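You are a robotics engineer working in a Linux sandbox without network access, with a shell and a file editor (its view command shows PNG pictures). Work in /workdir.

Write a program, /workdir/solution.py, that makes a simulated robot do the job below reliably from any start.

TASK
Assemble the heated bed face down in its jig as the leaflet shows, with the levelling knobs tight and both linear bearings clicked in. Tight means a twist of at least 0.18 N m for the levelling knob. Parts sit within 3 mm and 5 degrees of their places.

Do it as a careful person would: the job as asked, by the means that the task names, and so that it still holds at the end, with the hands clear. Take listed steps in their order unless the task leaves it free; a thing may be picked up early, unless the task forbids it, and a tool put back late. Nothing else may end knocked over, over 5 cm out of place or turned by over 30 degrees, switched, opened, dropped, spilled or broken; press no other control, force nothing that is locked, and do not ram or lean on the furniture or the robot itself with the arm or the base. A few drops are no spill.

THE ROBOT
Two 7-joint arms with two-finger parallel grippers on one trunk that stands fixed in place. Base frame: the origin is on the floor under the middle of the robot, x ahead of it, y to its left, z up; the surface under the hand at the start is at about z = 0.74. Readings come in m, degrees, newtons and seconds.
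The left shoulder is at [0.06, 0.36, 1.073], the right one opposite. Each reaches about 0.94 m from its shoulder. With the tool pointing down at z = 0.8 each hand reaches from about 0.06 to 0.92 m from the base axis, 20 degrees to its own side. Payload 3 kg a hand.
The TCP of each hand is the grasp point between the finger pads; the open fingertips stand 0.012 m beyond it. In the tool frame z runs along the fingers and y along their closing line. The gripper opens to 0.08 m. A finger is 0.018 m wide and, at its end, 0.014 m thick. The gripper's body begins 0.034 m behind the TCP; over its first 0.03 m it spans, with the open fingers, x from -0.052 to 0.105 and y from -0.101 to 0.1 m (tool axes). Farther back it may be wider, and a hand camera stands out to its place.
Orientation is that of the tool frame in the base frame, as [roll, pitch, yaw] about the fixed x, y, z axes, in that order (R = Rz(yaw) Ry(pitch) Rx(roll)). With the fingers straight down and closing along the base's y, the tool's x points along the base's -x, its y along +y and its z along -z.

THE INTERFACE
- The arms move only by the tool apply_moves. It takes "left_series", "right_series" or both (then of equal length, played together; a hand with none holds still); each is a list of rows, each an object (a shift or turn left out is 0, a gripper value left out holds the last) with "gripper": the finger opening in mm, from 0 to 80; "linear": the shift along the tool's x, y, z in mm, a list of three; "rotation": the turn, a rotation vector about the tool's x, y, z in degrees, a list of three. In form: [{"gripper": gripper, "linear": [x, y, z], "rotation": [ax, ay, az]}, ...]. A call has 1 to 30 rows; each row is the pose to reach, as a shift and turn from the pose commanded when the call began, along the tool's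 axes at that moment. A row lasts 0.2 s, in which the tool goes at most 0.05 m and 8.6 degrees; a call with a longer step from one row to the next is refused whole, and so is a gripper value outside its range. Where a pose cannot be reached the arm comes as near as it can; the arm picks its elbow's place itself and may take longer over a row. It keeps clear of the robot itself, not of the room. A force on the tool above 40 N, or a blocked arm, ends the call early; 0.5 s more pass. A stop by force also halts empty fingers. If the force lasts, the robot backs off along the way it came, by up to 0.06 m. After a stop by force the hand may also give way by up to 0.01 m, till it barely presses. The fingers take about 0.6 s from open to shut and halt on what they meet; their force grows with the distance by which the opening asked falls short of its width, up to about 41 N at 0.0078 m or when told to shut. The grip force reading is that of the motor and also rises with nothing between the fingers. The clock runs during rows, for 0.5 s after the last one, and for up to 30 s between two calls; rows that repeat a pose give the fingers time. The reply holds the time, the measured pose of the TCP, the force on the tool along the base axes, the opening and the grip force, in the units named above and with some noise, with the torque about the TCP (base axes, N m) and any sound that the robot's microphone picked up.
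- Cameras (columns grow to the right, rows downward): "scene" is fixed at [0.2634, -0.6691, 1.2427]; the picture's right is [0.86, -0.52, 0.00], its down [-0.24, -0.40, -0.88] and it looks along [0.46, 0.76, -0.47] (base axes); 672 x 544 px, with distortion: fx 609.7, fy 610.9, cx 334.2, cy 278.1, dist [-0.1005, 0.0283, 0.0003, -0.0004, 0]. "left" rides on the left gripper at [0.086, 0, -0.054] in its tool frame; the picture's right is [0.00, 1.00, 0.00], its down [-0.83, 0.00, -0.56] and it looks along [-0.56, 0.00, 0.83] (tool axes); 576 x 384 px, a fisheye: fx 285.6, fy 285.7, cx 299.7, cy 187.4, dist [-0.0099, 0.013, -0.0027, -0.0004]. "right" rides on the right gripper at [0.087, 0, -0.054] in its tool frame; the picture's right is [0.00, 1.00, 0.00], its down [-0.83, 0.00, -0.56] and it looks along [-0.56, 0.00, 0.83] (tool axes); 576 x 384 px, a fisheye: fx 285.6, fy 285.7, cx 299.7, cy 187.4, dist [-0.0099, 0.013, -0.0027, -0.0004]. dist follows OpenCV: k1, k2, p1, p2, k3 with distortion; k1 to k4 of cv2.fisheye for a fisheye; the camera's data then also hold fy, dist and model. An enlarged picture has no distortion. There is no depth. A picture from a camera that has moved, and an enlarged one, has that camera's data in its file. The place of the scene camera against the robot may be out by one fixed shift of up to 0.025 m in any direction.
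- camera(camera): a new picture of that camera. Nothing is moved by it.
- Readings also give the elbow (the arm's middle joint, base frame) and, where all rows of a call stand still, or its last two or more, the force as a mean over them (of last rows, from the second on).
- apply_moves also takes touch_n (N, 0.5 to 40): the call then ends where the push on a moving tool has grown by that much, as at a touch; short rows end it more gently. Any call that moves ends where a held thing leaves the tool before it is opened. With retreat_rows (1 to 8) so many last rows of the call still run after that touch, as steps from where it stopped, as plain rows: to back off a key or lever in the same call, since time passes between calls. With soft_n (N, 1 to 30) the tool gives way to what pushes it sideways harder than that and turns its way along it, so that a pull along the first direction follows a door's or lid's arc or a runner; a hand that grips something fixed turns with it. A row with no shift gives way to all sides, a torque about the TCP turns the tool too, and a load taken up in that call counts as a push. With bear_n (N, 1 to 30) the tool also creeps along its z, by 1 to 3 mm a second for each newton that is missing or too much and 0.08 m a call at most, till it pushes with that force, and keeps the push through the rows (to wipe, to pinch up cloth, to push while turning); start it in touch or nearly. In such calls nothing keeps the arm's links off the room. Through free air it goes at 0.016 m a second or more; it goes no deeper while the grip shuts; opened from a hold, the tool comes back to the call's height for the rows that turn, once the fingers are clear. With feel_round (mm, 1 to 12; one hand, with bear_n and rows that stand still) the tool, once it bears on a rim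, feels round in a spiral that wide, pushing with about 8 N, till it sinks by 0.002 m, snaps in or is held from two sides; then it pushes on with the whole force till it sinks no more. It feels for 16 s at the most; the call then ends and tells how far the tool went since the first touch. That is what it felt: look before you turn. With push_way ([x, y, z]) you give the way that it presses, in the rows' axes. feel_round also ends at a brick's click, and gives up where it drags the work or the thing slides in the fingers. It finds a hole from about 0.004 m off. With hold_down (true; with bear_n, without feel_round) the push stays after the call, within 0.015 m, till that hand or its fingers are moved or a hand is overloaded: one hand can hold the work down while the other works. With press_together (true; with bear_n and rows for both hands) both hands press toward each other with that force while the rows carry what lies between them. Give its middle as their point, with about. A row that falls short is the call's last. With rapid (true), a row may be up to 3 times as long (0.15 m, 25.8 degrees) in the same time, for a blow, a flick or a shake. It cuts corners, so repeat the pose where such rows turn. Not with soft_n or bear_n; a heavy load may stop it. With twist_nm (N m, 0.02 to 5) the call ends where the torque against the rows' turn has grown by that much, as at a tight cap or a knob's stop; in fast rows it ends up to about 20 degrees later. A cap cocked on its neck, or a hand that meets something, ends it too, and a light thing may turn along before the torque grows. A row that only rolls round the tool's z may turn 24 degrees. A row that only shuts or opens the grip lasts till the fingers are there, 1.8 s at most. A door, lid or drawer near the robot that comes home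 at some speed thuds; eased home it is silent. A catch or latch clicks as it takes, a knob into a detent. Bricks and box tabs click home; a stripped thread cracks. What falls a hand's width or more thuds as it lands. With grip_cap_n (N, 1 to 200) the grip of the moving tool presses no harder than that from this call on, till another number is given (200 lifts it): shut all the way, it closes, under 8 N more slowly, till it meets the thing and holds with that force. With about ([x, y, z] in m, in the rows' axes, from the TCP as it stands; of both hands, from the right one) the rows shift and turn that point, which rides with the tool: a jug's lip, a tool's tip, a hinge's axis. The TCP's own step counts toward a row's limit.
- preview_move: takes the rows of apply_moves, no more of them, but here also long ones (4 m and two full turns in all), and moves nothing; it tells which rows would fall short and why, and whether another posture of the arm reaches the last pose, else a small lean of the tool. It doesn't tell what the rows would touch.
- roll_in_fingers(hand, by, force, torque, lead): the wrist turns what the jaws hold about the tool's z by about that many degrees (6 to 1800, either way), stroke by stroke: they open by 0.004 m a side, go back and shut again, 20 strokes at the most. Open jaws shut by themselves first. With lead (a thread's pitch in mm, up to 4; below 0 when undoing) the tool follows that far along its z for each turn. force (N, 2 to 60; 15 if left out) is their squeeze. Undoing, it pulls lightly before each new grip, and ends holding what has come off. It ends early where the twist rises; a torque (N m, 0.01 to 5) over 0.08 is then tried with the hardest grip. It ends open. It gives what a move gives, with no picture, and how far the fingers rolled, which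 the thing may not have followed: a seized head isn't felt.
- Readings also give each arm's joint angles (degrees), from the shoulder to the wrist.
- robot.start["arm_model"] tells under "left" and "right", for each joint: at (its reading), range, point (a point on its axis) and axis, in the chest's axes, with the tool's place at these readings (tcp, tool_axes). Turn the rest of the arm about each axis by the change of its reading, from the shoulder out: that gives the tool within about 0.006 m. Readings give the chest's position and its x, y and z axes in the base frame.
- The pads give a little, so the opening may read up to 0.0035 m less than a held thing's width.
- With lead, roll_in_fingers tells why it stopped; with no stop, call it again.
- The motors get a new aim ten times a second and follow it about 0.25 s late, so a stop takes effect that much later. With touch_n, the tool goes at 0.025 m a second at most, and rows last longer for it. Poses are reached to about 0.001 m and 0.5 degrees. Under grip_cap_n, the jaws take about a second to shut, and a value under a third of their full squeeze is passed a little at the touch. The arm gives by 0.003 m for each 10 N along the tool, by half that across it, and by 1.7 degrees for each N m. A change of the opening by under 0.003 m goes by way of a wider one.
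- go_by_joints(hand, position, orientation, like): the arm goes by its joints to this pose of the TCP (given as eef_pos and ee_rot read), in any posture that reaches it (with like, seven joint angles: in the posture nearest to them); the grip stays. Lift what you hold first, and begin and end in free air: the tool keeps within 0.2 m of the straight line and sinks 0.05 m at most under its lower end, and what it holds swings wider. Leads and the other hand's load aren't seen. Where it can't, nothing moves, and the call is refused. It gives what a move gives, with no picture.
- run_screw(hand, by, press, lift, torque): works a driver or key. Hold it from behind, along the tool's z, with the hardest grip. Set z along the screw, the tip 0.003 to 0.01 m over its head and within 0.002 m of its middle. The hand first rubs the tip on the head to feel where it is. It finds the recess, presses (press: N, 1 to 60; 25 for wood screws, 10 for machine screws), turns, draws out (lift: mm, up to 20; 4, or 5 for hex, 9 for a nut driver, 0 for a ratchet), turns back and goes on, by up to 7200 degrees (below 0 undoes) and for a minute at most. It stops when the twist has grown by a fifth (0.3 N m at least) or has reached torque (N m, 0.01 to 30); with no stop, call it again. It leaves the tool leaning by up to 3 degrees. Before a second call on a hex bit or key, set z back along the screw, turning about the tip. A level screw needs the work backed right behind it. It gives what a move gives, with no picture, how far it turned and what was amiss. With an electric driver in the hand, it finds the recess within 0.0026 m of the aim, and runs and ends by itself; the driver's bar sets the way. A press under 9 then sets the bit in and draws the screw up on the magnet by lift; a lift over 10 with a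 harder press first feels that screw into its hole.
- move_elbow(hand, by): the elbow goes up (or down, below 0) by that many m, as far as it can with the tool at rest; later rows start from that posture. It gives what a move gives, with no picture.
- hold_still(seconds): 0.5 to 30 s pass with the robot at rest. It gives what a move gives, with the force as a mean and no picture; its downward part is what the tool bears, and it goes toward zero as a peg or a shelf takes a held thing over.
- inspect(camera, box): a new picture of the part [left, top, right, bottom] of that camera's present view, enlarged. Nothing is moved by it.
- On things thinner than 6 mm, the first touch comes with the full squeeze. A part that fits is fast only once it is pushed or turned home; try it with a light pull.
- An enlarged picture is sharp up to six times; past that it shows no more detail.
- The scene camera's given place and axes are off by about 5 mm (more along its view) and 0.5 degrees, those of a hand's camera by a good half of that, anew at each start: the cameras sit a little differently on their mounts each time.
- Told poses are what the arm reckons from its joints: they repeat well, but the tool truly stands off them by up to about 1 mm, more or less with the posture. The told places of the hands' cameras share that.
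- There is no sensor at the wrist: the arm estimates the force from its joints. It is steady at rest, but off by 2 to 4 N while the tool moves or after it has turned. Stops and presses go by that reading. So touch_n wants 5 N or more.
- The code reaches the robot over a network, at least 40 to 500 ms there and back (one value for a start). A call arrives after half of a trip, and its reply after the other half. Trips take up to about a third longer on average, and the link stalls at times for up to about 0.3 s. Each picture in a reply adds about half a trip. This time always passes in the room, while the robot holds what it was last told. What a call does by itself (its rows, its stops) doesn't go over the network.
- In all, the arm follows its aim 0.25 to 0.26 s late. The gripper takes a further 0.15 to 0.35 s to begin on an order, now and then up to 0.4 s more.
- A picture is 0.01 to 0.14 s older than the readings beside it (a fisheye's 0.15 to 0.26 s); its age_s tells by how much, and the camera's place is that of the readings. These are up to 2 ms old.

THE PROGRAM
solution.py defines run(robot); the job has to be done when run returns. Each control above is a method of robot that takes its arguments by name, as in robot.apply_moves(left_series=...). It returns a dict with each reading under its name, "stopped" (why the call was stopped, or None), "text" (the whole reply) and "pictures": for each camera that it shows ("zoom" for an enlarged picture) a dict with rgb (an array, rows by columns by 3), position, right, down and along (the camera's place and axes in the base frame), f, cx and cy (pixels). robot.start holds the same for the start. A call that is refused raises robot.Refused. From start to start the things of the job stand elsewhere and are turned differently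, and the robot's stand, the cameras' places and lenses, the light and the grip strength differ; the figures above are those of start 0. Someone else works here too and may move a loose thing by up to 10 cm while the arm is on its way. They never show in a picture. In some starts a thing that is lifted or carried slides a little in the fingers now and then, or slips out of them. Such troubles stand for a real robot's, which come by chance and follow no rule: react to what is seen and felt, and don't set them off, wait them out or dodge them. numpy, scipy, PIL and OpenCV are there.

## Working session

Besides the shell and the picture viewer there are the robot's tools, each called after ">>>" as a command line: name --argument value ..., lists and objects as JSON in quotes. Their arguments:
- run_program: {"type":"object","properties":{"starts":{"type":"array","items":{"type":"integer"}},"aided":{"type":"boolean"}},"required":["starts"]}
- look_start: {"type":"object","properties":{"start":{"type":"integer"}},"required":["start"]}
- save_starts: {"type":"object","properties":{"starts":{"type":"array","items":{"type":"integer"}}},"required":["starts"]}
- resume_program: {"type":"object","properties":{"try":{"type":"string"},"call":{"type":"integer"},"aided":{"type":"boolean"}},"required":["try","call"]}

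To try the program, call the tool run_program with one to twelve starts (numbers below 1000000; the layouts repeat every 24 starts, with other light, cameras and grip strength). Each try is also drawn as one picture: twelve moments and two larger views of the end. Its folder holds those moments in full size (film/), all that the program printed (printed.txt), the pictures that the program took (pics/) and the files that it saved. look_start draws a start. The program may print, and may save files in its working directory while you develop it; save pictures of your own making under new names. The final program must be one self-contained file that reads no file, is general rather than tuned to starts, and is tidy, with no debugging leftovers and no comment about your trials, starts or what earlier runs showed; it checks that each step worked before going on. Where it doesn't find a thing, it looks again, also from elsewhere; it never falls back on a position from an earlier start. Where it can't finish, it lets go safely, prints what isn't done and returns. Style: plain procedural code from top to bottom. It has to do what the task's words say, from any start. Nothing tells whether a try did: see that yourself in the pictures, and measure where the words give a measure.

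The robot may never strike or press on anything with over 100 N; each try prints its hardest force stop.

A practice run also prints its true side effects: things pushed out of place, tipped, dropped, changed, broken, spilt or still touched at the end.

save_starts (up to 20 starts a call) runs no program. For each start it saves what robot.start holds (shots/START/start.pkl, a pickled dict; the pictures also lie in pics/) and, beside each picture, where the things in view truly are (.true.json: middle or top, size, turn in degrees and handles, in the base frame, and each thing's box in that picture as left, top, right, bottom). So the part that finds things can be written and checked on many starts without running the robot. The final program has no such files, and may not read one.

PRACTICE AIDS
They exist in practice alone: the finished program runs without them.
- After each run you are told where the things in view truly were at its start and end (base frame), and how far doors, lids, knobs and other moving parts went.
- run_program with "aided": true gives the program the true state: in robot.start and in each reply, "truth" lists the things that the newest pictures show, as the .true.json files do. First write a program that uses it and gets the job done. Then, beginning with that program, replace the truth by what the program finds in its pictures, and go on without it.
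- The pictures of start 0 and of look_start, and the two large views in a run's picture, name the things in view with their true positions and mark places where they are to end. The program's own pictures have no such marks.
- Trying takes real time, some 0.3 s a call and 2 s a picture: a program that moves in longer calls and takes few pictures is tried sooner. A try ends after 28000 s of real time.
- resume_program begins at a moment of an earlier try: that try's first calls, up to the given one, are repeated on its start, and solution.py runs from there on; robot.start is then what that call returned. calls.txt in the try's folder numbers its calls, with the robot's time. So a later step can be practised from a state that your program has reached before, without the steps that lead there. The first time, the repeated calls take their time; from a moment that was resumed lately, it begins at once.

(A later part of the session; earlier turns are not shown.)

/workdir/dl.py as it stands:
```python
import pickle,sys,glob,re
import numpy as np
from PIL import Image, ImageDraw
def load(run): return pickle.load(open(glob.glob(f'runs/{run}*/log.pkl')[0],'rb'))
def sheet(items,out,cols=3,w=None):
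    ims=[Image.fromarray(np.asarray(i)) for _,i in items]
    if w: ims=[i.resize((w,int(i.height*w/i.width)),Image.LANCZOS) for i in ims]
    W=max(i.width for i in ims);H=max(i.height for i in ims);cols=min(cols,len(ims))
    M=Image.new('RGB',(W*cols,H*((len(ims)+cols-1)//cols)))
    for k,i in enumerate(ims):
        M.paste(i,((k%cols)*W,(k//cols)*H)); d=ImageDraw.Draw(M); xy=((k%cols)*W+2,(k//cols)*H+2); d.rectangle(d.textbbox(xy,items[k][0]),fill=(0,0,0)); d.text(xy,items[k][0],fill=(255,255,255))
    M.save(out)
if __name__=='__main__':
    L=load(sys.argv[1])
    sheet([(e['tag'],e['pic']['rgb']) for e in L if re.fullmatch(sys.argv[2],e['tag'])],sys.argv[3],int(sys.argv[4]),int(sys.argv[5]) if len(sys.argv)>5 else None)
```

>>> run_program --starts '[0,4,9]' --aided true

```text
start 0: the program ran to its end; ended at 97 s after 76 calls; force stops 0; side effects: none; picture: runs/004_start0/film.png
truly, at the start (base frame, m): cable guide middle [0.605, -0.006, 0.747], turned 43.0 degrees; short silicone spacer middle [0.688, -0.022, 0.747], turned -110.0 degrees; silicone spacer middle [0.569, 0.107, 0.749], turned -81.0 degrees; silicone spacer middle [0.759, 0.001, 0.749], turned 66.0 degrees; silicone spacer middle [0.666, -0.142, 0.749], turned 145.0 degrees; bed carriage middle [0.773, 0.482, 0.749], turned 150.0 degrees; linear bearing middle [0.827, -0.078, 0.747], turned -152.0 degrees; linear bearing middle [0.422, -0.133, 0.747], turned 171.0 degrees; levelling knob middle [0.717, 0.314, 0.747], turned -54.0 degrees; levelling knob middle [0.821, -0.263, 0.747], turned -138.0 degrees; levelling knob middle [0.534, -0.181, 0.747], turned -20.0 degrees; levelling knob middle [0.548, 0.261, 0.747], turned -138.0 degrees; heated bed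 middle [0.705, 0.14, 0.758], turned -90.0 degrees; pinned planet carrier middle [0.63, -0.345, 0.755], turned -70.0 degrees; bare stepper motor middle [0.62, -0.455, 0.771], turned -86.0 degrees
truly, at the end (base frame, m): cable guide middle [0.605, -0.006, 0.747], turned 43.0 degrees; short silicone spacer middle [0.688, -0.022, 0.747], turned -110.0 degrees; silicone spacer middle [0.569, 0.107, 0.749], turned -81.0 degrees; silicone spacer middle [0.759, 0.001, 0.749], turned 66.0 degrees; silicone spacer middle [0.666, -0.142, 0.749], turned 145.0 degrees; bed carriage middle [0.773, 0.482, 0.749], turned 150.0 degrees; linear bearing middle [0.827, -0.078, 0.747], turned -152.0 degrees; linear bearing middle [0.422, -0.133, 0.747], turned 171.0 degrees; levelling knob middle [0.821, -0.263, 0.747], turned -138.0 degrees; levelling knob middle [0.534, -0.181, 0.747], turned -20.0 degrees; levelling knob middle [0.548, 0.261, 0.747], turned -138.0 degrees; heated bed middle [0.705, 0.14, 0.758], turned -90.0 degrees; bare stepper motor middle [0.62, -0.455, 0.771], turned -86.0 degrees; leaflet middle [0.969, 0.12, 0.873], turned -90.0 degrees; pinned planet carrier middle [0.63, -0.345, 0.755], turned -70.0 degrees; ring gear housing middle [0.757, -0.418, 0.751], turned -78.0 degrees
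0.0694, 0.8054] rot=[179.9, 0.0, 134.8] F=[-0.3, -0.7, -3.0] T=[0.13, 0.16, 0.02] gap=0.0799 ff=0.1 q=[-8.5, 80.2, 63.3, 57.8, -66.8, 73.5, -1.7] stop=None [0.7154 0.1304 0.8594] [0.7105 0.7037 0.0025]
t=75.6 pos=[0.7751, 0.0694, 0.8054] rot=[179.9, 0.0, 134.8] F=[-0.8, -0.7, -2.8] T=[0.11, 0.11, 0.01] gap=0.0799 ff=0.0 q=[-8.5, 80.2, 63.3, 57.8, -66.8, 73.5, -1.7] stop=None [0.7154 0.1304 0.8594] [0.7105 0.7037 0.0025]
t=77.1 pos=[0.7751, 0.0694, 0.8054] rot=[179.9, 0.0, 134.8] F=[-0.8, -0.6, -3.0] T=[0.1, 0.1, -0.01] gap=0.0799 ff=0.1 q=[-8.5, 80.2, 63.3, 57.8, -66.8, 73.5, -1.7] stop=None [0.7154 0.1304 0.8594] [0.7105 0.7037 0.0025]
t=78.7 pos=[0.7751, 0.0694, 0.8054] rot=[179.9, 0.0, 134.8] F=[-0.7, -0.4, -3.0] T=[0.08, 0.12, -0.01] gap=0.0799 ff=0.0 q=[-8.5, 80.2, 63.3, 57.8, -66.8, 73.5, -1.7] stop=None [0.7154 0.1304 0.8594] [0.7105 0.7037 0.0025]
t=80.2 pos=[0.7752, 0.0694, 0.8054] rot=[179.9, 0.0, 134.8] F=[-0.9, -0.7, -2.8] T=[0.13, 0.12, 0.0] gap=0.0799 ff=0.1 q=[-8.5, 80.2, 63.3, 57.8, -66.8, 73.5, -1.7] stop=None [0.7153 0.1304 0.8594] [0.7105 0.7037 0.0025]
t=81.7 pos=[0.7745, 0.0702, 0.8054] rot=[179.8, 0.0, 134.8] F=[-0.2, -0.9, -2.9] T=[0.2, 0.21, 0.0] gap=0.0799 ff=0.1 q=[-8.8, 80.1, 63.3, 58.3, -66.8, 73.4, -1.5] stop=None [0.7143 0.1311 0.8594] [0.7103 0.7039 0.0022]
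t=83.3 pos=[0.7744, 0.0701, 0.8053] rot=[179.9, 0.0, 134.8] F=[0.2, -1.0, -2.9] T=[0.2, 0.24, -0.01] gap=0.0799 ff=0.1 q=[-8.8, 80.1, 63.3, 58.3, -66.8, 73.4, -1.5] stop=None [0.7143 0.1311 0.8593] [0.7103 0.704  0.0021]
t=84.8 pos=[0.7744, 0.0701, 0.8053] rot=[179.9, 0.0, 134.8] F=[0.0, -1.0, -2.9] T=[0.2, 0.2, 0.01] gap=0.0799 ff=0.0 q=[-8.8, 80.1, 63.3, 58.3, -66.8, 73.4, -1.5] stop=None [0.7143 0.1311 0.8593] [0.7103 0.7039 0.0021]
screwa1 (array([0.5736, 0.3264, 0.4   ]), array([ 0.0706, -0.0708, -0.2   ])) 87.0 [-12.9, 80.6, 60.9, 52.3, -64.0, 73.8, -12.0]
screwb1 (array([-0.2,  0.1, -0.4]), array([ 0.1412, -0.1417, -0.2   ])) 88.7 [-27.8, 74.7, 62.7, 75.3, -67.0, 68.8, -5.7]
screwa2 (array([-0.0264, -0.0736,  1.    ]), array([-0.2832,  0.1407,  0.2997])) 90.7 [-36.0, 67.9, 65.0, 99.3, -69.6, 63.3, 8.7]
screwb2 (array([ 0.2, -0.8, -0.1]), array([0.1414, 0.0004, 0.2999])) 92.4 [-45.5, 64.0, 66.0, 111.3, -71.6, 60.2, 10.5]
screwa3 (array([-1.5264, -0.5736,  0.1   ]), array([-0.1411,  0.1418, -0.3   ])) 94.7 [-17.0, 72.8, 64.3, 84.8, -68.6, 67.3, 14.3]
screwb3 (array([0.5, 0.2, 0. ]), array([ 0.0706, -0.0708, -0.2   ])) 96.5 [-26.6, 67.4, 64.6, 99.9, -69.7, 62.9, 18.1]

start 4: the program ran to its end; ended at 85 s after 76 calls; force stops 0; side effects: none; picture: runs/004_start4/film.png
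truly, at the start (base frame, m): cable guide middle [0.915, -0.229, 0.747], turned 136.0 degrees; short silicone spacer middle [0.825, 0.053, 0.747], turned 20.0 degrees; silicone spacer middle [0.736, -0.158, 0.749], turned -169.0 degrees; silicone spacer middle [0.514, 0.05, 0.749], turned 44.0 degrees; silicone spacer middle [0.767, -0.344, 0.749], turned -99.0 degrees; bed carriage middle [0.575, 0.341, 0.749], turned 10.0 degrees; linear bearing middle [0.623, -0.058, 0.747], turned -157.0 degrees; linear bearing middle [0.517, -0.106, 0.747], turned 58.0 degrees; levelling knob middle [0.548, -0.252, 0.747], turned -164.0 degrees; levelling knob middle [0.641, -0.147, 0.747], turned -106.0 degrees; levelling knob middle [0.726, -0.079, 0.747], turned -86.0 degrees; levelling knob middle [0.776, 0.285, 0.747], turned -19.0 degrees; heated bed middle [0.705, 0.09, 0.758], turned -90.0 degrees; pinned planet carrier middle [0.63, -0.395, 0.755], turned -70.0 degrees; bare stepper motor middle [0.62, -0.505, 0.771], turned -86.0 degrees; ring gear housing middle [0.757, -0.468, 0.751], turned -78.0 degrees
truly, at the end (base frame, m): cable guide middle [0.915, -0.229, 0.747], turned 136.0 degrees; short silicone spacer middle [0.825, 0.053, 0.747], turned 20.0 degrees; silicone spacer middle [0.736, -0.158, 0.749], turned -169.0 degrees; silicone spacer middle [0.514, 0.05, 0.749], turned 44.0 degrees; silicone spacer middle [0.767, -0.344, 0.749], turned -99.0 degrees; bed carriage middle [0.575, 0.341, 0.749], turned 10.0 degrees; linear bearing middle [0.623, -0.058, 0.747], turned -157.0 degrees; linear bearing middle [0.517, -0.106, 0.747], turned 58.0 degrees; levelling knob middle [0.548, -0.252, 0.747], turned -164.0 degrees; levelling knob middle [0.641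, -0.147, 0.747], turned -106.0 degrees; levelling knob middle [0.726, -0.079, 0.747], turned -86.0 degrees; levelling knob middle [0.776, 0.285, 0.747], turned -19.0 degrees; heated bed middle [0.705, 0.09, 0.758], turned -90.0 degrees; bare stepper motor middle [0.62, -0.505, 0.771], turned -86.0 degrees; pinned planet carrier middle [0.63, -0.395, 0.755], turned -70.0 degrees; leaflet middle [0.969, 0.07, 0.873], turned -90.0 degrees
] F=[-0.8, 0.4, 0.0] T=[0.0, 0.22, 0.14] gap=0.0798 ff=0.1 q=[20.5, 68.8, 10.0, 48.4, -10.4, 63.6, -16.0] stop=None [0.7131 0.0809 0.8594] [ 0.7058  0.7084 -0.0009]
t=67.2 pos=[0.7747, 0.0203, 0.8053] rot=[-179.9, -0.1, 135.1] F=[-0.8, 0.7, -0.1] T=[-0.03, 0.21, 0.15] gap=0.0798 ff=0.0 q=[20.5, 68.8, 10.0, 48.4, -10.4, 63.6, -16.0] stop=None [0.7131 0.0809 0.8595] [ 0.7058  0.7084 -0.0009]
t=68.4 pos=[0.7747, 0.0203, 0.8053] rot=[-179.9, -0.1, 135.1] F=[-0.5, 0.6, -0.1] T=[-0.04, 0.25, 0.16] gap=0.0798 ff=0.1 q=[20.5, 68.8, 10.0, 48.4, -10.4, 63.6, -16.0] stop=None [0.7131 0.0809 0.8595] [ 0.7058  0.7084 -0.0008]
t=69.7 pos=[0.7747, 0.0203, 0.8053] rot=[-179.9, -0.1, 135.1] F=[-0.9, 0.6, 0.4] T=[-0.04, 0.19, 0.15] gap=0.0798 ff=0.1 q=[20.5, 68.8, 10.0, 48.4, -10.4, 63.6, -16.0] stop=None [0.7131 0.0809 0.8595] [ 0.7058  0.7084 -0.0009]
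t=71.0 pos=[0.7747, 0.0203, 0.8053] rot=[-179.9, -0.1, 135.1] F=[-0.9, 0.5, 0.0] T=[-0.04, 0.19, 0.15] gap=0.0798 ff=0.1 q=[20.5, 68.8, 10.0, 48.4, -10.4, 63.6, -16.0] stop=None [0.7131 0.0809 0.8595] [ 0.7058  0.7084 -0.0009]
t=72.2 pos=[0.7747, 0.0203, 0.8053] rot=[-179.9, -0.1, 135.1] F=[-0.7, 0.8, 0.8] T=[-0.09, 0.23, 0.18] gap=0.0798 ff=0.1 q=[20.5, 68.8, 10.0, 48.4, -10.4, 63.6, -16.0] stop=None [0.7131 0.0809 0.8595] [ 0.7058  0.7084 -0.0009]
t=73.5 pos=[0.7747, 0.0203, 0.8053] rot=[-179.9, -0.1, 135.1] F=[-0.7, 0.8, 0.9] T=[-0.08, 0.21, 0.19] gap=0.0798 ff=0.1 q=[20.5, 68.8, 10.0, 48.4, -10.4, 63.6, -16.0] stop=None [0.7131 0.0809 0.8595] [ 0.7058  0.7084 -0.0009]
t=74.7 pos=[0.7747, 0.0203, 0.8053] rot=[-179.9, -0.1, 135.1] F=[-0.2, 1.4, 0.9] T=[-0.15, 0.26, 0.19] gap=0.0798 ff=0.0 q=[20.5, 68.8, 10.0, 48.4, -10.4, 63.6, -16.0] stop=None [0.7131 0.0809 0.8595] [ 0.7058  0.7084 -0.0008]
screwa1 (array([-0.5264,  0.0264, -1.1   ]), array([-0.2828,  0.001 , -0.4003])) 76.5 [13.2, 70.3, 9.6, 45.8, -9.7, 64.4, -24.7]
screwb1 (array([0.1, 0.3, 0.4]), array([-0.1413, -0.1415,  0.1   ])) 78.0 [8.6, 54.6, 9.7, 75.0, -10.1, 51.0, -24.4]
screwa2 (array([ 0.2736, -0.7736,  0.    ]), array([0.2119, 0.2123, 0.1   ])) 79.6 [11.9, 41.6, 10.5, 99.5, -10.9, 40.2, -16.7]
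screwb2 (array([0.4, 0.2, 0. ]), array([ 0.0707, -0.0707,  0.    ])) 81.0 [8.6, 34.2, 10.5, 113.4, -10.9, 33.2, -18.5]
screwa3 (array([-0.5264, -0.4736, -0.2   ]), array([-0.2121,  0.0707, -0.0002])) 83.1 [23.1, 51.7, 11.1, 80.8, -11.4, 48.5, -7.3]
screwb3 (array([-0.3,  0.9,  0.2]), array([ 0.0707, -0.2121,  0.0002])) 84.6 [20.4, 42.1, 11.1, 98.8, -11.8, 40.1, -7.2]

start 9: the program ran to its end; ended at 106 s after 76 calls; force stops 0; side effects: none; picture: runs/004_start9/film.png
truly, at the start (base frame, m): cable guide middle [0.81, 0.042, 0.747], turned -69.0 degrees; short silicone spacer middle [0.602, 0.176, 0.747], turned -3.0 degrees; silicone spacer middle [0.605, 0.089, 0.749], turned -82.0 degrees; silicone spacer middle [0.829, -0.148, 0.749], turned 15.0 degrees; silicone spacer middle [0.872, -0.127, 0.749], turned 78.0 degrees; bed carriage middle [0.713, 0.513, 0.749], turned -138.0 degrees; linear bearing middle [0.672, -0.12, 0.747], turned -166.0 degrees; linear bearing middle [0.739, 0.036, 0.747], turned 87.0 degrees; levelling knob middle [0.566, 0.229, 0.747], turned 28.0 degrees; levelling knob middle [0.596, -0.04, 0.747], turned 149.0 degrees; levelling knob middle [0.66, 0.041, 0.747], turned 122.0 degrees; levelling knob middle [0.885, 0.496, 0.747], turned -135.0 degrees; pinned planet carrier middle [0.68, -0.245, 0.755], turned -70.0 degrees; bare stepper motor middle [0.67, -0.355, 0.771], turned -86.0 degrees; heated bed middle [0.755, 0.24, 0.758], turned -90.0 degrees; ring gear housing middle [0.807, -0.318, 0.751], turned -78.0 degrees
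truly, at the end (base frame, m): cable guide middle [0.81, 0.042, 0.747], turned -69.0 degrees; short silicone spacer middle [0.602, 0.176, 0.747], turned -3.0 degrees; silicone spacer middle [0.605, 0.089, 0.749], turned -82.0 degrees; silicone spacer middle [0.829, -0.148, 0.749], turned 15.0 degrees; silicone spacer middle [0.872, -0.127, 0.749], turned 78.0 degrees; bed carriage middle [0.713, 0.513, 0.749], turned -138.0 degrees; linear bearing middle [0.672, -0.12, 0.747], turned -166.0 degrees; linear bearing middle [0.739, 0.036, 0.747], turned 87.0 degrees; levelling knob middle [0.566, 0.229, 0.747], turned 28.0 degrees; levelling knob middle [0.596, -0.04, 0.747], turned 149.0 degrees; levelling knob middle [0.66, 0.041, 0.747], turned 122.0 degrees; levelling knob middle [0.885, 0.496, 0.747], turned -135.0 degrees; heated bed middle [0.755, 0.24, 0.758], turned -90.0 degrees; leaflet middle [1.01, 0.218, 0.873], turned -87.0 degrees; bare stepper motor middle [0.67, -0.355, 0.771], turned -86.0 degrees; pinned planet carrier middle [0.68, -0.245, 0.755], turned -70.0 degrees
9, 0.0, 135.0] F=[-1.3, -0.7, -1.4] T=[-0.01, -0.33, 0.04] gap=0.0799 ff=0.0 q=[9.9, 67.2, 7.7, 51.2, -8.0, 62.1, -28.3] stop=None [0.7636 0.2305 0.8597] [ 0.7069  0.7073 -0.0024]
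t=80.8 pos=[0.825, 0.1703, 0.8055] rot=[-179.9, 0.0, 135.0] F=[-1.2, -0.6, -1.1] T=[-0.08, -0.27, 0.08] gap=0.0799 ff=0.1 q=[9.9, 67.2, 7.7, 51.2, -8.0, 62.1, -28.3] stop=None [0.7636 0.2305 0.8597] [ 0.7069  0.7073 -0.0023]
t=82.6 pos=[0.825, 0.1703, 0.8055] rot=[-179.9, 0.0, 135.0] F=[-1.2, -0.3, -1.1] T=[-0.04, -0.24, 0.07] gap=0.0799 ff=0.1 q=[9.9, 67.2, 7.7, 51.2, -8.0, 62.1, -28.3] stop=None [0.7636 0.2305 0.8597] [ 0.7069  0.7074 -0.0023]
t=84.4 pos=[0.825, 0.1703, 0.8055] rot=[-179.9, 0.0, 135.0] F=[-1.0, -0.6, -1.3] T=[0.07, -0.2, 0.09] gap=0.0799 ff=0.1 q=[9.9, 67.2, 7.7, 51.2, -8.0, 62.1, -28.3] stop=None [0.7636 0.2305 0.8597] [ 0.7069  0.7073 -0.0024]
t=86.2 pos=[0.825, 0.1703, 0.8055] rot=[-179.9, 0.0, 135.0] F=[-0.8, -0.4, -1.3] T=[0.0, -0.19, -0.01] gap=0.0799 ff=0.0 q=[9.9, 67.2, 7.7, 51.2, -8.0, 62.1, -28.3] stop=None [0.7636 0.2305 0.8597] [ 0.7069  0.7073 -0.0023]
t=88.0 pos=[0.825, 0.1703, 0.8055] rot=[-179.9, 0.0, 135.0] F=[-0.7, -0.5, -1.2] T=[0.02, -0.28, 0.1] gap=0.0799 ff=0.0 q=[9.9, 67.2, 7.7, 51.2, -8.0, 62.1, -28.3] stop=None [0.7636 0.2305 0.8597] [ 0.7069  0.7074 -0.0024]
t=89.8 pos=[0.8242, 0.1714, 0.8054] rot=[-179.9, 0.0, 135.0] F=[-0.6, -0.2, -1.4] T=[0.09, -0.34, -0.06] gap=0.0799 ff=0.1 q=[9.8, 66.8, 7.7, 51.9, -8.0, 61.8, -28.3] stop=None [0.7628 0.2317 0.8595] [ 0.7069  0.7073 -0.0023]
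t=91.5 pos=[0.8242, 0.1714, 0.8054] rot=[-179.9, 0.0, 135.0] F=[-0.6, 0.1, -1.0] T=[0.01, -0.37, -0.01] gap=0.0799 ff=0.1 q=[9.8, 66.8, 7.7, 51.9, -8.0, 61.8, -28.3] stop=None [0.7628 0.2317 0.8595] [ 0.7069  0.7074 -0.0023]
screwa1 (array([-10.7264, -21.1736,   0.3   ]), array([ 0.212 , -0.0711, -0.2002])) 93.7 [6.5, 80.5, 6.3, 26.3, -6.7, 73.3, -35.8]
screwb1 (array([-0.3, -0.2, -0.4]), array([ 0.1412, -0.1417, -0.2   ])) 96.1 [-0.6, 60.1, 6.9, 64.5, -7.5, 55.7, -38.1]
screwa2 (array([-0.0264, -0.5736,  0.7   ]), array([-0.2825, -0.1422,  0.2997])) 98.2 [0.8, 42.6, 7.9, 97.2, -7.8, 40.6, -32.2]
screwb2 (array([0.6, 0.7, 0.4]), array([-0.1412,  0.283 , -0.0997])) 100.2 [-3.1, 36.4, 7.8, 108.8, -7.7, 35.6, -35.7]
screwa3 (array([-0.4264, -0.7736, -0.9   ]), array([ 0.2121, -0.0707, -0.0002])) 102.8 [12.3, 48.1, 8.5, 87.3, -9.2, 45.3, -20.5]
screwb3 (array([-0.1,  0.1, -0.3]), array([ 0.1414, -0.1414, -0.    ])) 104.8 [8.9, 39.9, 8.6, 102.6, -9.2, 38.1, -22.3]
```

```bash
cd /workdir; ls runs/
```

```text
001_start0
003_start0
004_start0
004_start4
004_start9
```

```bash
cd /workdir; head -17 runs/004_start0/printed.txt | sed 's/array//g; s/  */ /g' | cut -c1-200; head -8 runs/004_start9/printed.txt | sed 's/array//g; s/  */ /g'| cut -c1-200; python3 dl.py 004_start9 'fing.*|bed-90|screw[ab]0|sqa40' tmp/a.png 5 380
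```

```text
t=7.7 pos=[0.6198, -0.3, 0.8395] rot=[179.9, -15.2, -30.0] F=[-1.9, 4.2, 1.4] T=[-0.42, 0.04, -0.08] gap=0.0799 ff=0.1 q=[5.2, 22.2, -0.3, 130.9, -31.2, 16.8, -115.9] stop=None
t=11.4 pos=[0.6198, -0.3, 0.8395] rot=[179.9, -15.2, -30.0] F=[-2.2, 4.0, 0.5] T=[-0.42, 0.08, -0.08] gap=0.03 ff=0.1 q=[5.2, 22.2, -0.3, 130.9, -31.2, 16.8, -115.9] stop=None
t=26.7 pos=[0.6205, 0.2997, 0.8401] rot=[-179.8, -15.0, 30.2] F=[-1.5, -4.4, -6.2] T=[0.71, 0.14, 0.07] gap=0.0799 ff=0.1 q=[3.2, 22.2, 1.6, 130.6, -32.5, 17.5, -114.9] stop=None
t=30.2 pos=[0.6205, 0.2997, 0.8401] rot=[-179.8, -15.0, 30.2] F=[-1.4, -4.5, -6.2] T=[0.72, 0.14, 0.06] gap=0.03 ff=0.0 q=[3.2, 22.2, 1.6, 130.6, -32.5, 17.5, -114.9] stop=None
bed40 (([-0.7604, -0.0279, 0. ]), ([-0.0767, -0.0642, -0.1 ])) 40.1 [29.9, 36.2, -13.8, 94.3, 10.6, 50.6, 51.8]
sqa40 (([ 0.1187, 0.5164, -0.1 ]), ([-0.1409, 0.0124, -0.0999])) 42.0 [26.7, 47.0, -11.9, 90.1, 12.7, 44.1, 49.3]
sqb40 (([-0.0396, -0.4721, 0.1 ]), ([-0.1534, -0.1283, -0.2 ])) 43.8 [30.1, 43.7, -11.7, 96.3, 12.5, 41.1, 52.0]
bed-20 (([0.7031, 0.0202, 0.3 ]), ([0.128 , 0.0601, 0.2999])) 46.9 [20.1, 36.5, -1.5, 92.5, 1.0, 51.2, -1.4]
sqa-20 (([-0.6908, -0.1394, 0.1 ]), ([ 0.0939, -0.0344, -0.2 ])) 48.8 [19.7, 48.5, -1.0, 86.1, 1.0, 45.4, -1.8]
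sqb-20 (([ 0.2969, -0.5202, 0.6 ]), ([-0.0339, -0.0941, 0.4 ])) 50.4 [21.2, 42.3, -2.6, 97.7, 2.6, 40.0, -2.4]
bed-90 (([ 0.7, -0.2, -0.7]), ([-0.0992, 0.3003, -0.3003])) 53.9 [9.6, 36.1, 11.8, 94.2, -8.8, 50.8, -65.6]
sqa-90 (([-0.2, 1. , 0.3]), ([ 0.0998, -0.2001, -0.1002])) 55.8 [12.2, 45.8, 10.3, 92.2, -11.1, 42.9, -62.5]
sqb-90 (([-0.2, -0.5, -0.1]), ([-0.2002, 0.0997, 0.1998])) 57.5 [8.7, 43.9, 10.4, 95.7, -10.6, 41.3, -65.5]
bed-160 (([ 0.2969, -0.3798, -0.6 ]), ([ 0.2561, -0.12 , -0.1997])) 61.1 [-3.1, 36.7, 26.2, 97.2, -20.2, 50.8, -128.7]
sqa-160 (([-0.7092, -0.1394, 0.8 ]), ([-0.1964, 0.2479, -0.0997])) 63.0 [-1.0, 43.4, 23.4, 100.5, -24.0, 41.3, -125.1]
sqb-160 (([0.0031, 0.7798, 0. ]), ([ 0.2222, -0.0248, 0.4002])) 64.8 [-0.9, 47.9, 22.5, 91.8, -23.9, 45.1, -127.6]
screwa0 (([-17.6264, 17.8264, -0.7 ]), ([ -0.1614, -0.1194, -17. ])) 69.1 [23.0, 84.0, 0.2, 20.0, -0.1, 75.9, -39.0]
t=8.0 pos=[0.6198, -0.3005, 0.84] rot=[-179.8, -14.8, -30.3] F=[-3.1, 2.6, 3.6] T=[-0.08, 0.27, 0.02] gap=0.0799 ff=0.1 q=[1.1, 22.2, 3.4, 130.7, -33.3, 17.4, -114.6] stop=None
t=12.1 pos=[0.6198, -0.3005, 0.84] rot=[-179.8, -14.8, -30.3] F=[-2.5, 2.8, 2.7] T=[-0.13, 0.31, 0.01] gap=0.0306 ff=0.2 q=[1.1, 22.2, 3.4, 130.7, -33.3, 17.4, -114.6] stop=None
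t=28.4 pos=[0.6199, 0.3, 0.84] rot=[180.0, -15.2, 29.9] F=[0.4, -1.8, -0.3] T=[0.02, -0.24, 0.09] gap=0.0799 ff=0.0 q=[-2.3, 22.4, 6.7, 130.3, -37.3, 18.1, -111.7] stop=None
t=32.7 pos=[0.6199, 0.3, 0.84] rot=[180.0, -15.2, 29.9] F=[0.4, -1.7, -0.3] T=[-0.05, -0.2, 0.12] gap=0.0296 ff=0.1 q=[-2.3, 22.4, 6.6, 130.3, -37.3, 18.1, -111.7] stop=None
bed40 (([ 0.6396, -0.0279, 0.2 ]), ([-0.0123, -0.1409, -0.0001])) 43.1 [16.0, 40.3, -8.5, 86.5, 6.8, 53.6, 45.4]
sqa40 (([-0.7813, -0.0836, -0.2 ]), ([ 0.0891, 0.2051, -0.1002])) 45.2 [13.9, 51.4, -7.5, 81.2, 7.9, 48.2, 43.8]
sqb40 (([ 0.1604, -0.4721, 0.4 ]), ([-0.0889, -0.2052, -0.0002])) 47.2 [16.7, 46.7, -7.4, 89.9, 7.9, 43.7, 45.9]
bed-20 (([ 0.2031, 0.6202, -0.8 ]), ([-0.094 , 0.0341, 0.1 ])) 50.6 [7.2, 40.7, 3.4, 85.5, -2.6, 53.9, -8.6]
```

View /workdir/tmp/a.png

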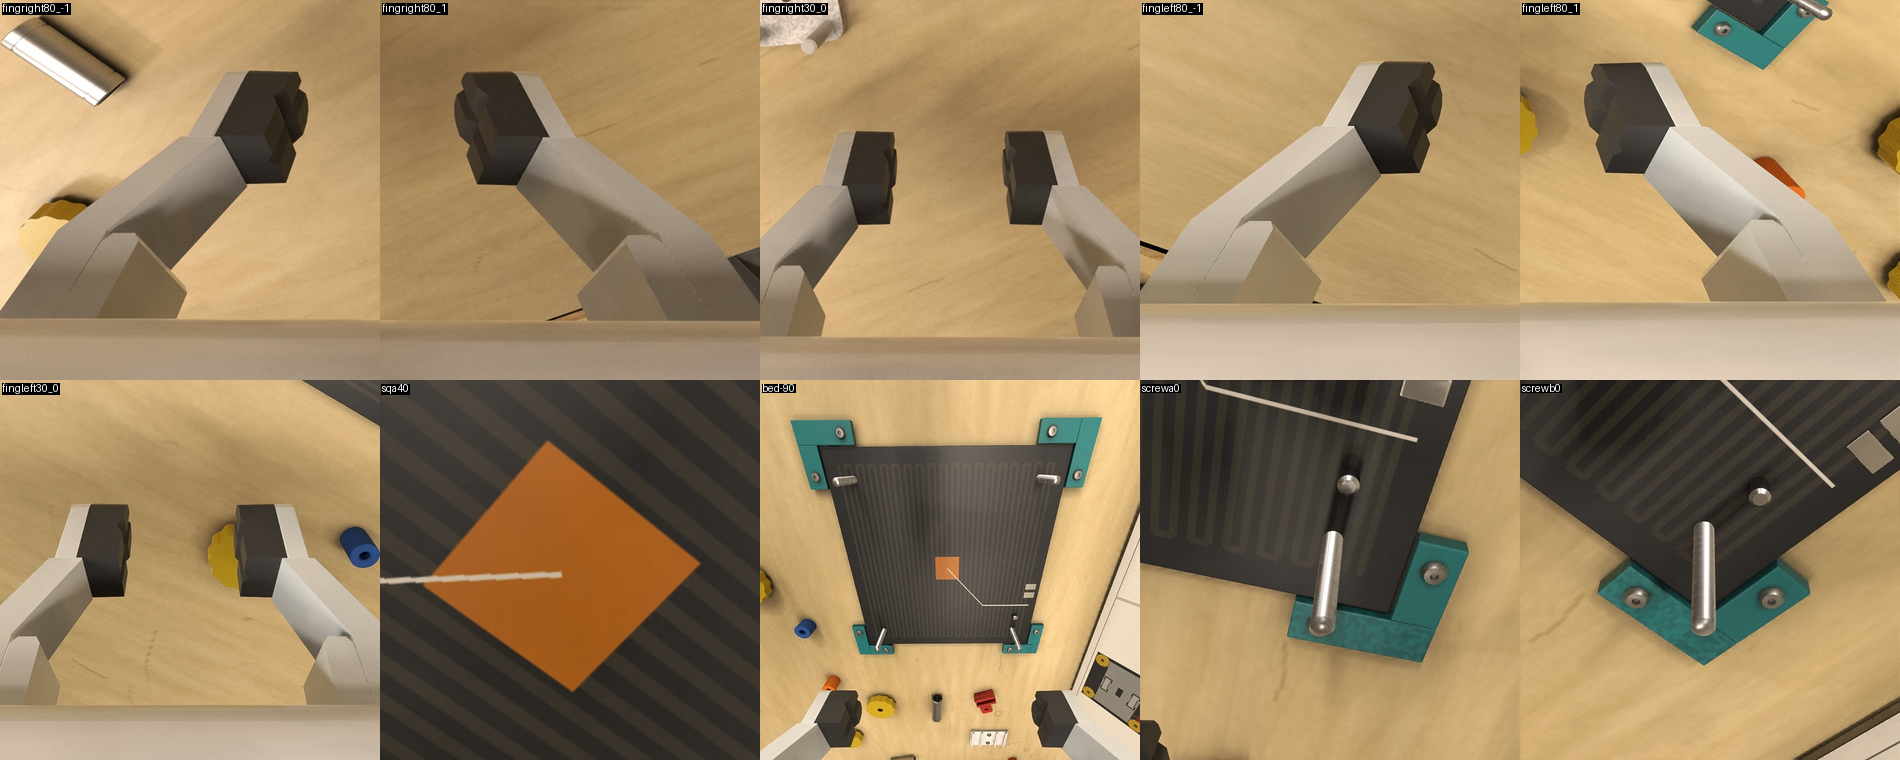

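```bash
cd /workdir
cat > tmp/ba.py <<'EOF'
import sys; sys.path.insert(0,'.')
import numpy as np, cv2, pickle
from dl import *
from scipy.spatial.transform import Rotation as Rot
from scipy.optimize import least_squares
from scipy.ndimage import map_coordinates, gaussian_filter
np.set_printoptions(precision=3,suppress=True,linewidth=200)
def cam(pic,c):
    A=np.array([pic['right'],pic['down'],pic['along']]).T
    A=Rot.from_matrix(A).as_matrix()
    return pic['position']+A@c[:3]/1000, A@Rot.from_rotvec(c[3:6],degrees=True).as_matrix()
def proj(pic,c,X):
    p,A=cam(pic,c); q=(X-p)@A
    return q[:,:2]/q[:,2:]*pic['f']+[pic['cx'],pic['cy']]
def corners(pic):
    f=pic['rgb'].astype(float); s=gaussian_filter(f[...,0],0.7)
    m=((f[...,0]+5)/(f[...,2]+5)>2.5).astype(np.uint8); m=cv2.morphologyEx(m,cv2.MORPH_OPEN,np.ones((5,5)))
    h=cv2.convexHull(cv2.findNonZero(m)); q=cv2.approxPolyDP(h,25,True)[:,0].astype(float); assert len(q)==4,q
    L=[]
    for a,b in zip(q,np.roll(q,-1,0)):
        t=(b-a)/np.linalg.norm(b-a); n=np.array([-t[1],t[0]]); P=[]
        for u in np.linspace(.1,.9,60):
            o=np.arange(-8,8.1,.25); pts=a+(b-a)*u+o[:,None]*n
            g=np.abs(np.gradient(map_coordinates(s,pts.T[::-1],order=1))); w=np.maximum(g-g.max()*.4,0)
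            P.append(a+(b-a)*u+n*(o@w/w.sum()))
        vx,vy,x,y=cv2.fitLine(np.float32(P),cv2.DIST_L1,0,.01,.001).ravel(); L.append([vy,-vx,vx*y-vy*x])
    C=np.cross(L,np.roll(L,1,0)); return C[:,:2]/C[:,2:]
out={}
for run in ('004_start0','004_start4','004_start9'):
    L=load(run); bed=[t for t in L[0]['S']['truth'] if t['name']=='heated bed'][0]['centre']
    E=[e for e in L if e['tag'].startswith('sq')]
    sq=np.array([[1,1,0],[-1,1,0],[-1,-1,0],[1,-1,0.]])
    def X(v): return Rot.from_euler('z',v[9],degrees=True).apply(sq*v[10]/1000)+[bed[0],bed[1],.743]+v[6:9]/1000
    v=np.zeros(11); v[10]=10; obs=[]
    for e in E:
        C=corners(e['pic']); P=proj(e['pic'],v,X(v)); P=P-P.mean(0)+C.mean(0)
        obs.append(C[[np.argmin(np.linalg.norm(C-p,axis=1)) for p in P]])
    f=lambda v: np.concatenate([((proj(e['pic'],v,X(v))-o)/e['pic']['f']*140).ravel() for e,o in zip(E,obs)])
    r=least_squares(lambda v: np.r_[f(v),v[3:6]*0.1],v); v=r.x
    print(run,v); print(f(v).reshape(-1,4,2).mean(1).T)
    for e in E[:2]+[L[0]]:
        p,A=cam(e['pic'],v); R=Rot.from_euler('xyz',e['S']['left_ee_rot'],degrees=True).as_matrix()
        print('  mount',R.T@(p-e['S']['left_eef_pos'])*1000,'told',R.T@(e['pic']['position']-e['S']['left_eef_pos'])*1000)
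    out[run]=v
pickle.dump(out,open('tmp/ba.pkl','wb'))
EOF
python3 tmp/ba.py
```

```text
004_start0 [  3.718  -8.154  14.27    0.268   0.053   0.037   0.71    0.267 -15.591   0.102  10.918]
[[-0.003 -0.062  0.147 -0.047 -0.219 -0.     0.072  0.114]
 [ 0.127 -0.14  -0.017  0.137 -0.168  0.079  0.051 -0.07 ]]
  mount [ 84.576   3.131 -38.065] told [ 85.881  -0.581 -54.449]
  mount [ 84.162   3.009 -38.015] told [ 85.439  -0.723 -54.398]
  mount [ 83.926   3.473 -37.816] told [ 85.201  -0.251 -54.2  ]
004_start4 [  2.979  25.252 -33.861  -0.106  -0.101   0.099  -0.595   0.286  43.188  -0.003  10.849]
[[ 0.106  0.029 -0.229  0.032  0.207  0.089 -0.089 -0.145]
 [ 0.098  0.065 -0.207 -0.211  0.051  0.479  0.053 -0.327]]
  mount [ 85.068   2.768 -96.25 ] told [ 86.868  -0.214 -54.048]
  mount [ 84.594   3.147 -96.303] told [ 86.463   0.214 -54.101]
  mount [ 84.854   2.859 -96.501] told [ 86.7  -0.1 -54.3]
004_start9 [  0.474 -12.753  17.585   0.025   0.067  -0.07   -0.814  -0.802 -23.045  -0.034  10.861]
[[ 0.03  -0.014 -0.129  0.027  0.084 -0.096  0.016  0.082]
 [ 0.179 -0.074 -0.173  0.169  0.035 -0.188 -0.036  0.086]]
  mount [ 88.111   0.003 -32.236] told [ 87.429  -0.436 -53.949]
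  mount [ 87.395   0.271 -32.138] told [ 86.716  -0.188 -53.851]
  mount [ 87.268  -0.638 -32.387] told [ 86.6  -1.1 -54.1]
```

```bash
cd /workdir; python3 - <<'EOF'
s=open('tmp/ba.py').read()
s=s.replace("out={}\n","out={}\nMODE=sys.argv[1]\n")
s=s.replace("    sq=np.array","""    for e in E:
        pic=e['pic']; A=Rot.from_matrix(np.array([pic['right'],pic['down'],pic['along']]).T).as_matrix()
        a=np.radians(34.2); A0=np.array([[0,1,0],[-np.cos(a),0,-np.sin(a)],[-np.sin(a),0,np.cos(a)]]).T
        R=Rot.from_euler('xyz',e['S']['left_ee_rot'],degrees=True).as_matrix(); Rc=A@A0.T
        p=np.array(e['S']['left_eef_pos']); t=np.array([.086,0,-.054])
        if MODE=='told': print((pic['position']-p-Rc@t)*1000, Rot.from_matrix(Rc@R.T).as_rotvec(degrees=True), e['S']['chest position'], e['S']['chest axes'][0])
        if MODE=='eef': pic['position']=p+Rc@t
        if MODE=='mean': pic['position']=(pic['position']+p+Rc@t)/2
        if MODE=='eefrot': pic['position']=p+R@t; pic['right'],pic['down'],pic['along']=(R@A0).T
    sq=np.array""")
s=s.replace("v[3:6]*0.1]","v[3:6]*0.1,v[8]]").replace("for e in E[:2]+[L[0]]:","for e in []:").replace("print(f(v).reshape(-1,4,2).mean(1).T)","print('rms',f(v).std(), 'within',(f(v).reshape(-1,4,2)-f(v).reshape(-1,4,2).mean(1,keepdims=True)).std())")
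open('tmp/ba.py','w').write(s)
EOF
for m in eef eefrot mean told; do echo $m; python3 tmp/ba.py $m; done
```

```text
eef
004_start0 [ 3.632  0.755  1.57   0.392  0.031  0.046 -0.189  0.238  0.001  0.087 10.884]
rms 0.15113352205998115 within 0.01879051735440375
004_start4 [ 2.483  1.129  1.117 -0.034  0.088 -0.213 -0.049  0.465  0.015  0.367 10.885]
rms 0.17767966677921224 within 0.035274525027233064
004_start9 [ 0.343  0.037 -1.637  0.014  0.137 -0.141 -0.323  0.2   -0.01   0.06  10.857]
rms 0.13456336332119487 within 0.01578838588376268
eefrot
004_start0 [ 3.598  0.772  1.774  0.398  0.044  0.047 -0.162  0.207  0.     0.141 10.869]
rms 0.15209779935929144 within 0.018409647571041545
004_start4 [ 2.425  1.144  1.187 -0.025  0.116 -0.23  -0.049  0.451  0.016  0.386 10.88 ]
rms 0.18199217180465593 within 0.03486358233143074
004_start9 [ 0.366 -0.012 -1.484 -0.001  0.127 -0.147 -0.325  0.285 -0.006  0.069 10.846]
rms 0.14089436525299567 within 0.01830140077440522
mean
004_start0 [ 3.726  0.606  1.557  0.298  0.018  0.062  0.262  0.252 -0.002  0.066 10.896]
rms 0.10011609346426383 within 0.010517245952568505
004_start4 [ 2.624  1.093  1.281 -0.064  0.032 -0.118 -0.334  0.344  0.019  0.255 10.884]
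rms 0.18875307537133768 within 0.035567361779118636
004_start9 [ 0.397  0.032 -1.419 -0.01   0.105 -0.125 -0.572 -0.303 -0.009  0.032 10.849]
rms 0.10657940033580036 within 0.011816753793341546
told
[ 0.619 -0.441  0.565] [ 0.04  -0.066 -0.096] [0.0, -0.0001, 1.0729] [1.0, 0.0, 0.0]
[ 0.876 -0.179  0.396] [ 0.037  0.034 -0.015] [0.0, -0.0001, 1.0729] [1.0, 0.0, 0.0]
[0.838 0.06  0.011] [-0.039  0.007  0.003] [0.0, -0.0001, 1.0729] [1.0, 0.0, 0.0]
[ 0.577 -0.084 -0.741] [ 0.106  0.098 -0.073] [0.0, -0.0001, 1.0729] [1.0, 0.0001, 0.0]
[ 0.814 -0.083 -0.086] [ 0.024  0.007 -0.079] [0.0, -0.0001, 1.0729] [1.0, 0.0, 0.0]
[ 0.765  0.222 -0.116] [ 0.011  0.026 -0.078] [0.0, -0.0001, 1.0729] [1.0, 0.0, 0.0]
[1.118 0.391 0.153] [ 0.013  0.077 -0.025] [0.0, -0.0001, 1.0729] [1.0, 0.0, 0.0]
[1.055 0.037 0.084] [ 0.029  0.035 -0.055] [0.0, -0.0001, 1.0729] [1.0, 0.0, 0.0]
004_start0 [ 3.806  0.57   1.461  0.249  0.011  0.084  0.713  0.266 -0.005  0.042 10.913]
rms 0.11591106705705256 within 0.017313438387976828
[-0.471 -0.682  0.158] [ 0.044 -0.057  0.   ] [-0.0001, 0.0001, 1.073] [1.0, 0.0, 0.0001]
[-0.538 -0.112  0.068] [ 0.034  0.057 -0.008] [-0.0001, 0.0001, 1.073] [1.0, 0.0, 0.0]
[-0.678 -0.121  0.217] [0.03  0.013 0.014] [-0.0001, 0.0001, 1.073] [1.0, 0.0, 0.0]
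[-0.719 -0.074 -0.055] [-0.011  0.044  0.049] [-0.0001, 0.0001, 1.073] [1.0, 0.0001, -0.0001]
[-0.737  0.028  0.118] [ 0.022 -0.029  0.031] [-0.0001, 0.0001, 1.073] [1.0, 0.0, 0.0]
[-0.708  0.282  0.155] [-0.003 -0.014  0.022] [-0.0001, 0.0001, 1.073] [1.0, 0.0002, 0.0]
[-0.326 -0.231  0.39 ] [ 0.041  0.006 -0.036] [-0.0001, 0.0001, 1.073] [1.0, 0.0, 0.0]
[-0.508 -0.38   0.324] [-0.012 -0.023  0.028] [-0.0001, 0.0001, 1.073] [1.0, 0.0, 0.0]
004_start4 [ 2.772  1.118  1.398 -0.07  -0.026 -0.023 -0.618  0.222  0.022  0.143 10.885]
rms 0.23045605957335996 within 0.03682992936825098
[-0.817 -1.322 -0.121] [-0.101 -0.022  0.022] [-0.0001, -0.0001, 1.073] [1.0, 0.0, 0.0001]
[-0.422 -0.671 -0.212] [-0.057  0.006 -0.011] [-0.0, -0.0001, 1.073] [1.0, 0.0, 0.0]
[-0.532 -0.876  0.461] [-0.079 -0.015  0.042] [-0.0, -0.0001, 1.073] [1.0, 0.0, 0.0]
[-0.565 -0.883 -0.154] [-0.063  0.097 -0.056] [-0.0, -0.0001, 1.073] [1.0, 0.0001, -0.0001]
[-0.419 -0.536  0.578] [-0.051 -0.06  -0.021] [-0.0, -0.0001, 1.073] [1.0, 0.0, 0.0]
[-0.614 -0.973 -0.059] [-0.06   0.018 -0.027] [-0.0, -0.0001, 1.073] [1.0, 0.0, 0.0]
[-0.335 -0.88   0.051] [-0.054  0.088 -0.065] [-0.0, -0.0001, 1.073] [1.0, 0.0, 0.0]
[-0.258 -1.028  0.057] [-0.092 -0.028  0.014] [-0.0, -0.0, 1.073] [1.0, 0.0, 0.0001]
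004_start9 [ 0.466  0.114 -1.26   0.     0.067 -0.111 -0.822 -0.805 -0.009  0.005 10.845]
rms 0.12208226287946748 within 0.017337537588724704
```

```bash
cd /workdir
cat > tmp/o.py <<'EOF'
import sys; sys.path.insert(0,'.')
import numpy as np, cv2
from dl import *
from scipy.spatial.transform import Rotation as Rot
c=np.array([3.6,.77,1.77,.35,.04,.05])
def cam(e):
    a=np.radians(34.2); A0=np.array([[0,1,0],[-np.cos(a),0,-np.sin(a)],[-np.sin(a),0,np.cos(a)]]).T
    R=Rot.from_euler('xyz',e['S']['left_ee_rot'],degrees=True).as_matrix(); p=np.array(e['S']['left_eef_pos'])
    return p+R@([.086,0,-.054]+A0@c[:3]/1000), R@A0@Rot.from_rotvec(c[3:],degrees=True).as_matrix(),p,R
def ortho(e,o,U,V,half,step,N=620):
    p,A,_,_=cam(e); g=np.linspace(-half,half,N)/1000
    X=np.array(o)+g[None,:,None]*U-g[:,None,None]*V
    q=(X-p)@A; uv=(q[...,:2]/q[...,2:]*e['pic']['f']+[e['pic']['cx'],e['pic']['cy']]).astype(np.float32)
    im=cv2.remap(e['pic']['rgb'],uv[...,0],uv[...,1],cv2.INTER_CUBIC); im=(255*(im/255)**.7).astype(np.uint8); ov=im.copy()
    for k in range(-int(half//step),int(half//step)+1):
        t=int(round((k*step+half)/2/half*(N-1))); cv2.line(ov,(t,0),(t,N),(0,255,255),1); cv2.line(ov,(0,t),(N,t),(0,255,255),1)
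    im=cv2.addWeighted(im,.75,ov,.25,0)
    for k in range(-int(half//step),int(half//step)+1):
        t=int(round((k*step+half)/2/half*(N-1))); cv2.putText(im,str(k*step),(t-8,N-4),0,.35,(255,255,255)); cv2.putText(im,str(-k*step),(2,t+3),0,.35,(255,255,255))
    return im
def flat(e,o,yaw,half,step):
    R=Rot.from_euler('z',yaw,degrees=True).as_matrix(); return (f"{e['tag']} z={o[2]}",ortho(e,o,R[:,0],R[:,1],half,step))
if __name__=='__main__':
    L={e['tag']:e for e in load('003')}
    _,_,p,R=cam(L['fingz80_1'])
    sheet([flat(L['guide-140'],[.605,-.006,.743],43,30,5),flat(L['guide-70'],[.605,-.006,.754],43,30,5),flat(L['car150'],[.773,.482,.743],150,90,10),flat(L['carz150'],[.773,.482,.756],150,50,5),flat(L['screw0_0'],[.775,.07,.743],0,35,5),('pad',ortho(L['fingz80_1'],p+R@[0,.04,0],R[:,0],R[:,2],15,2))],'tmp/a.png',3)
EOF
python3 tmp/o.py
```

```text
(no output)
```

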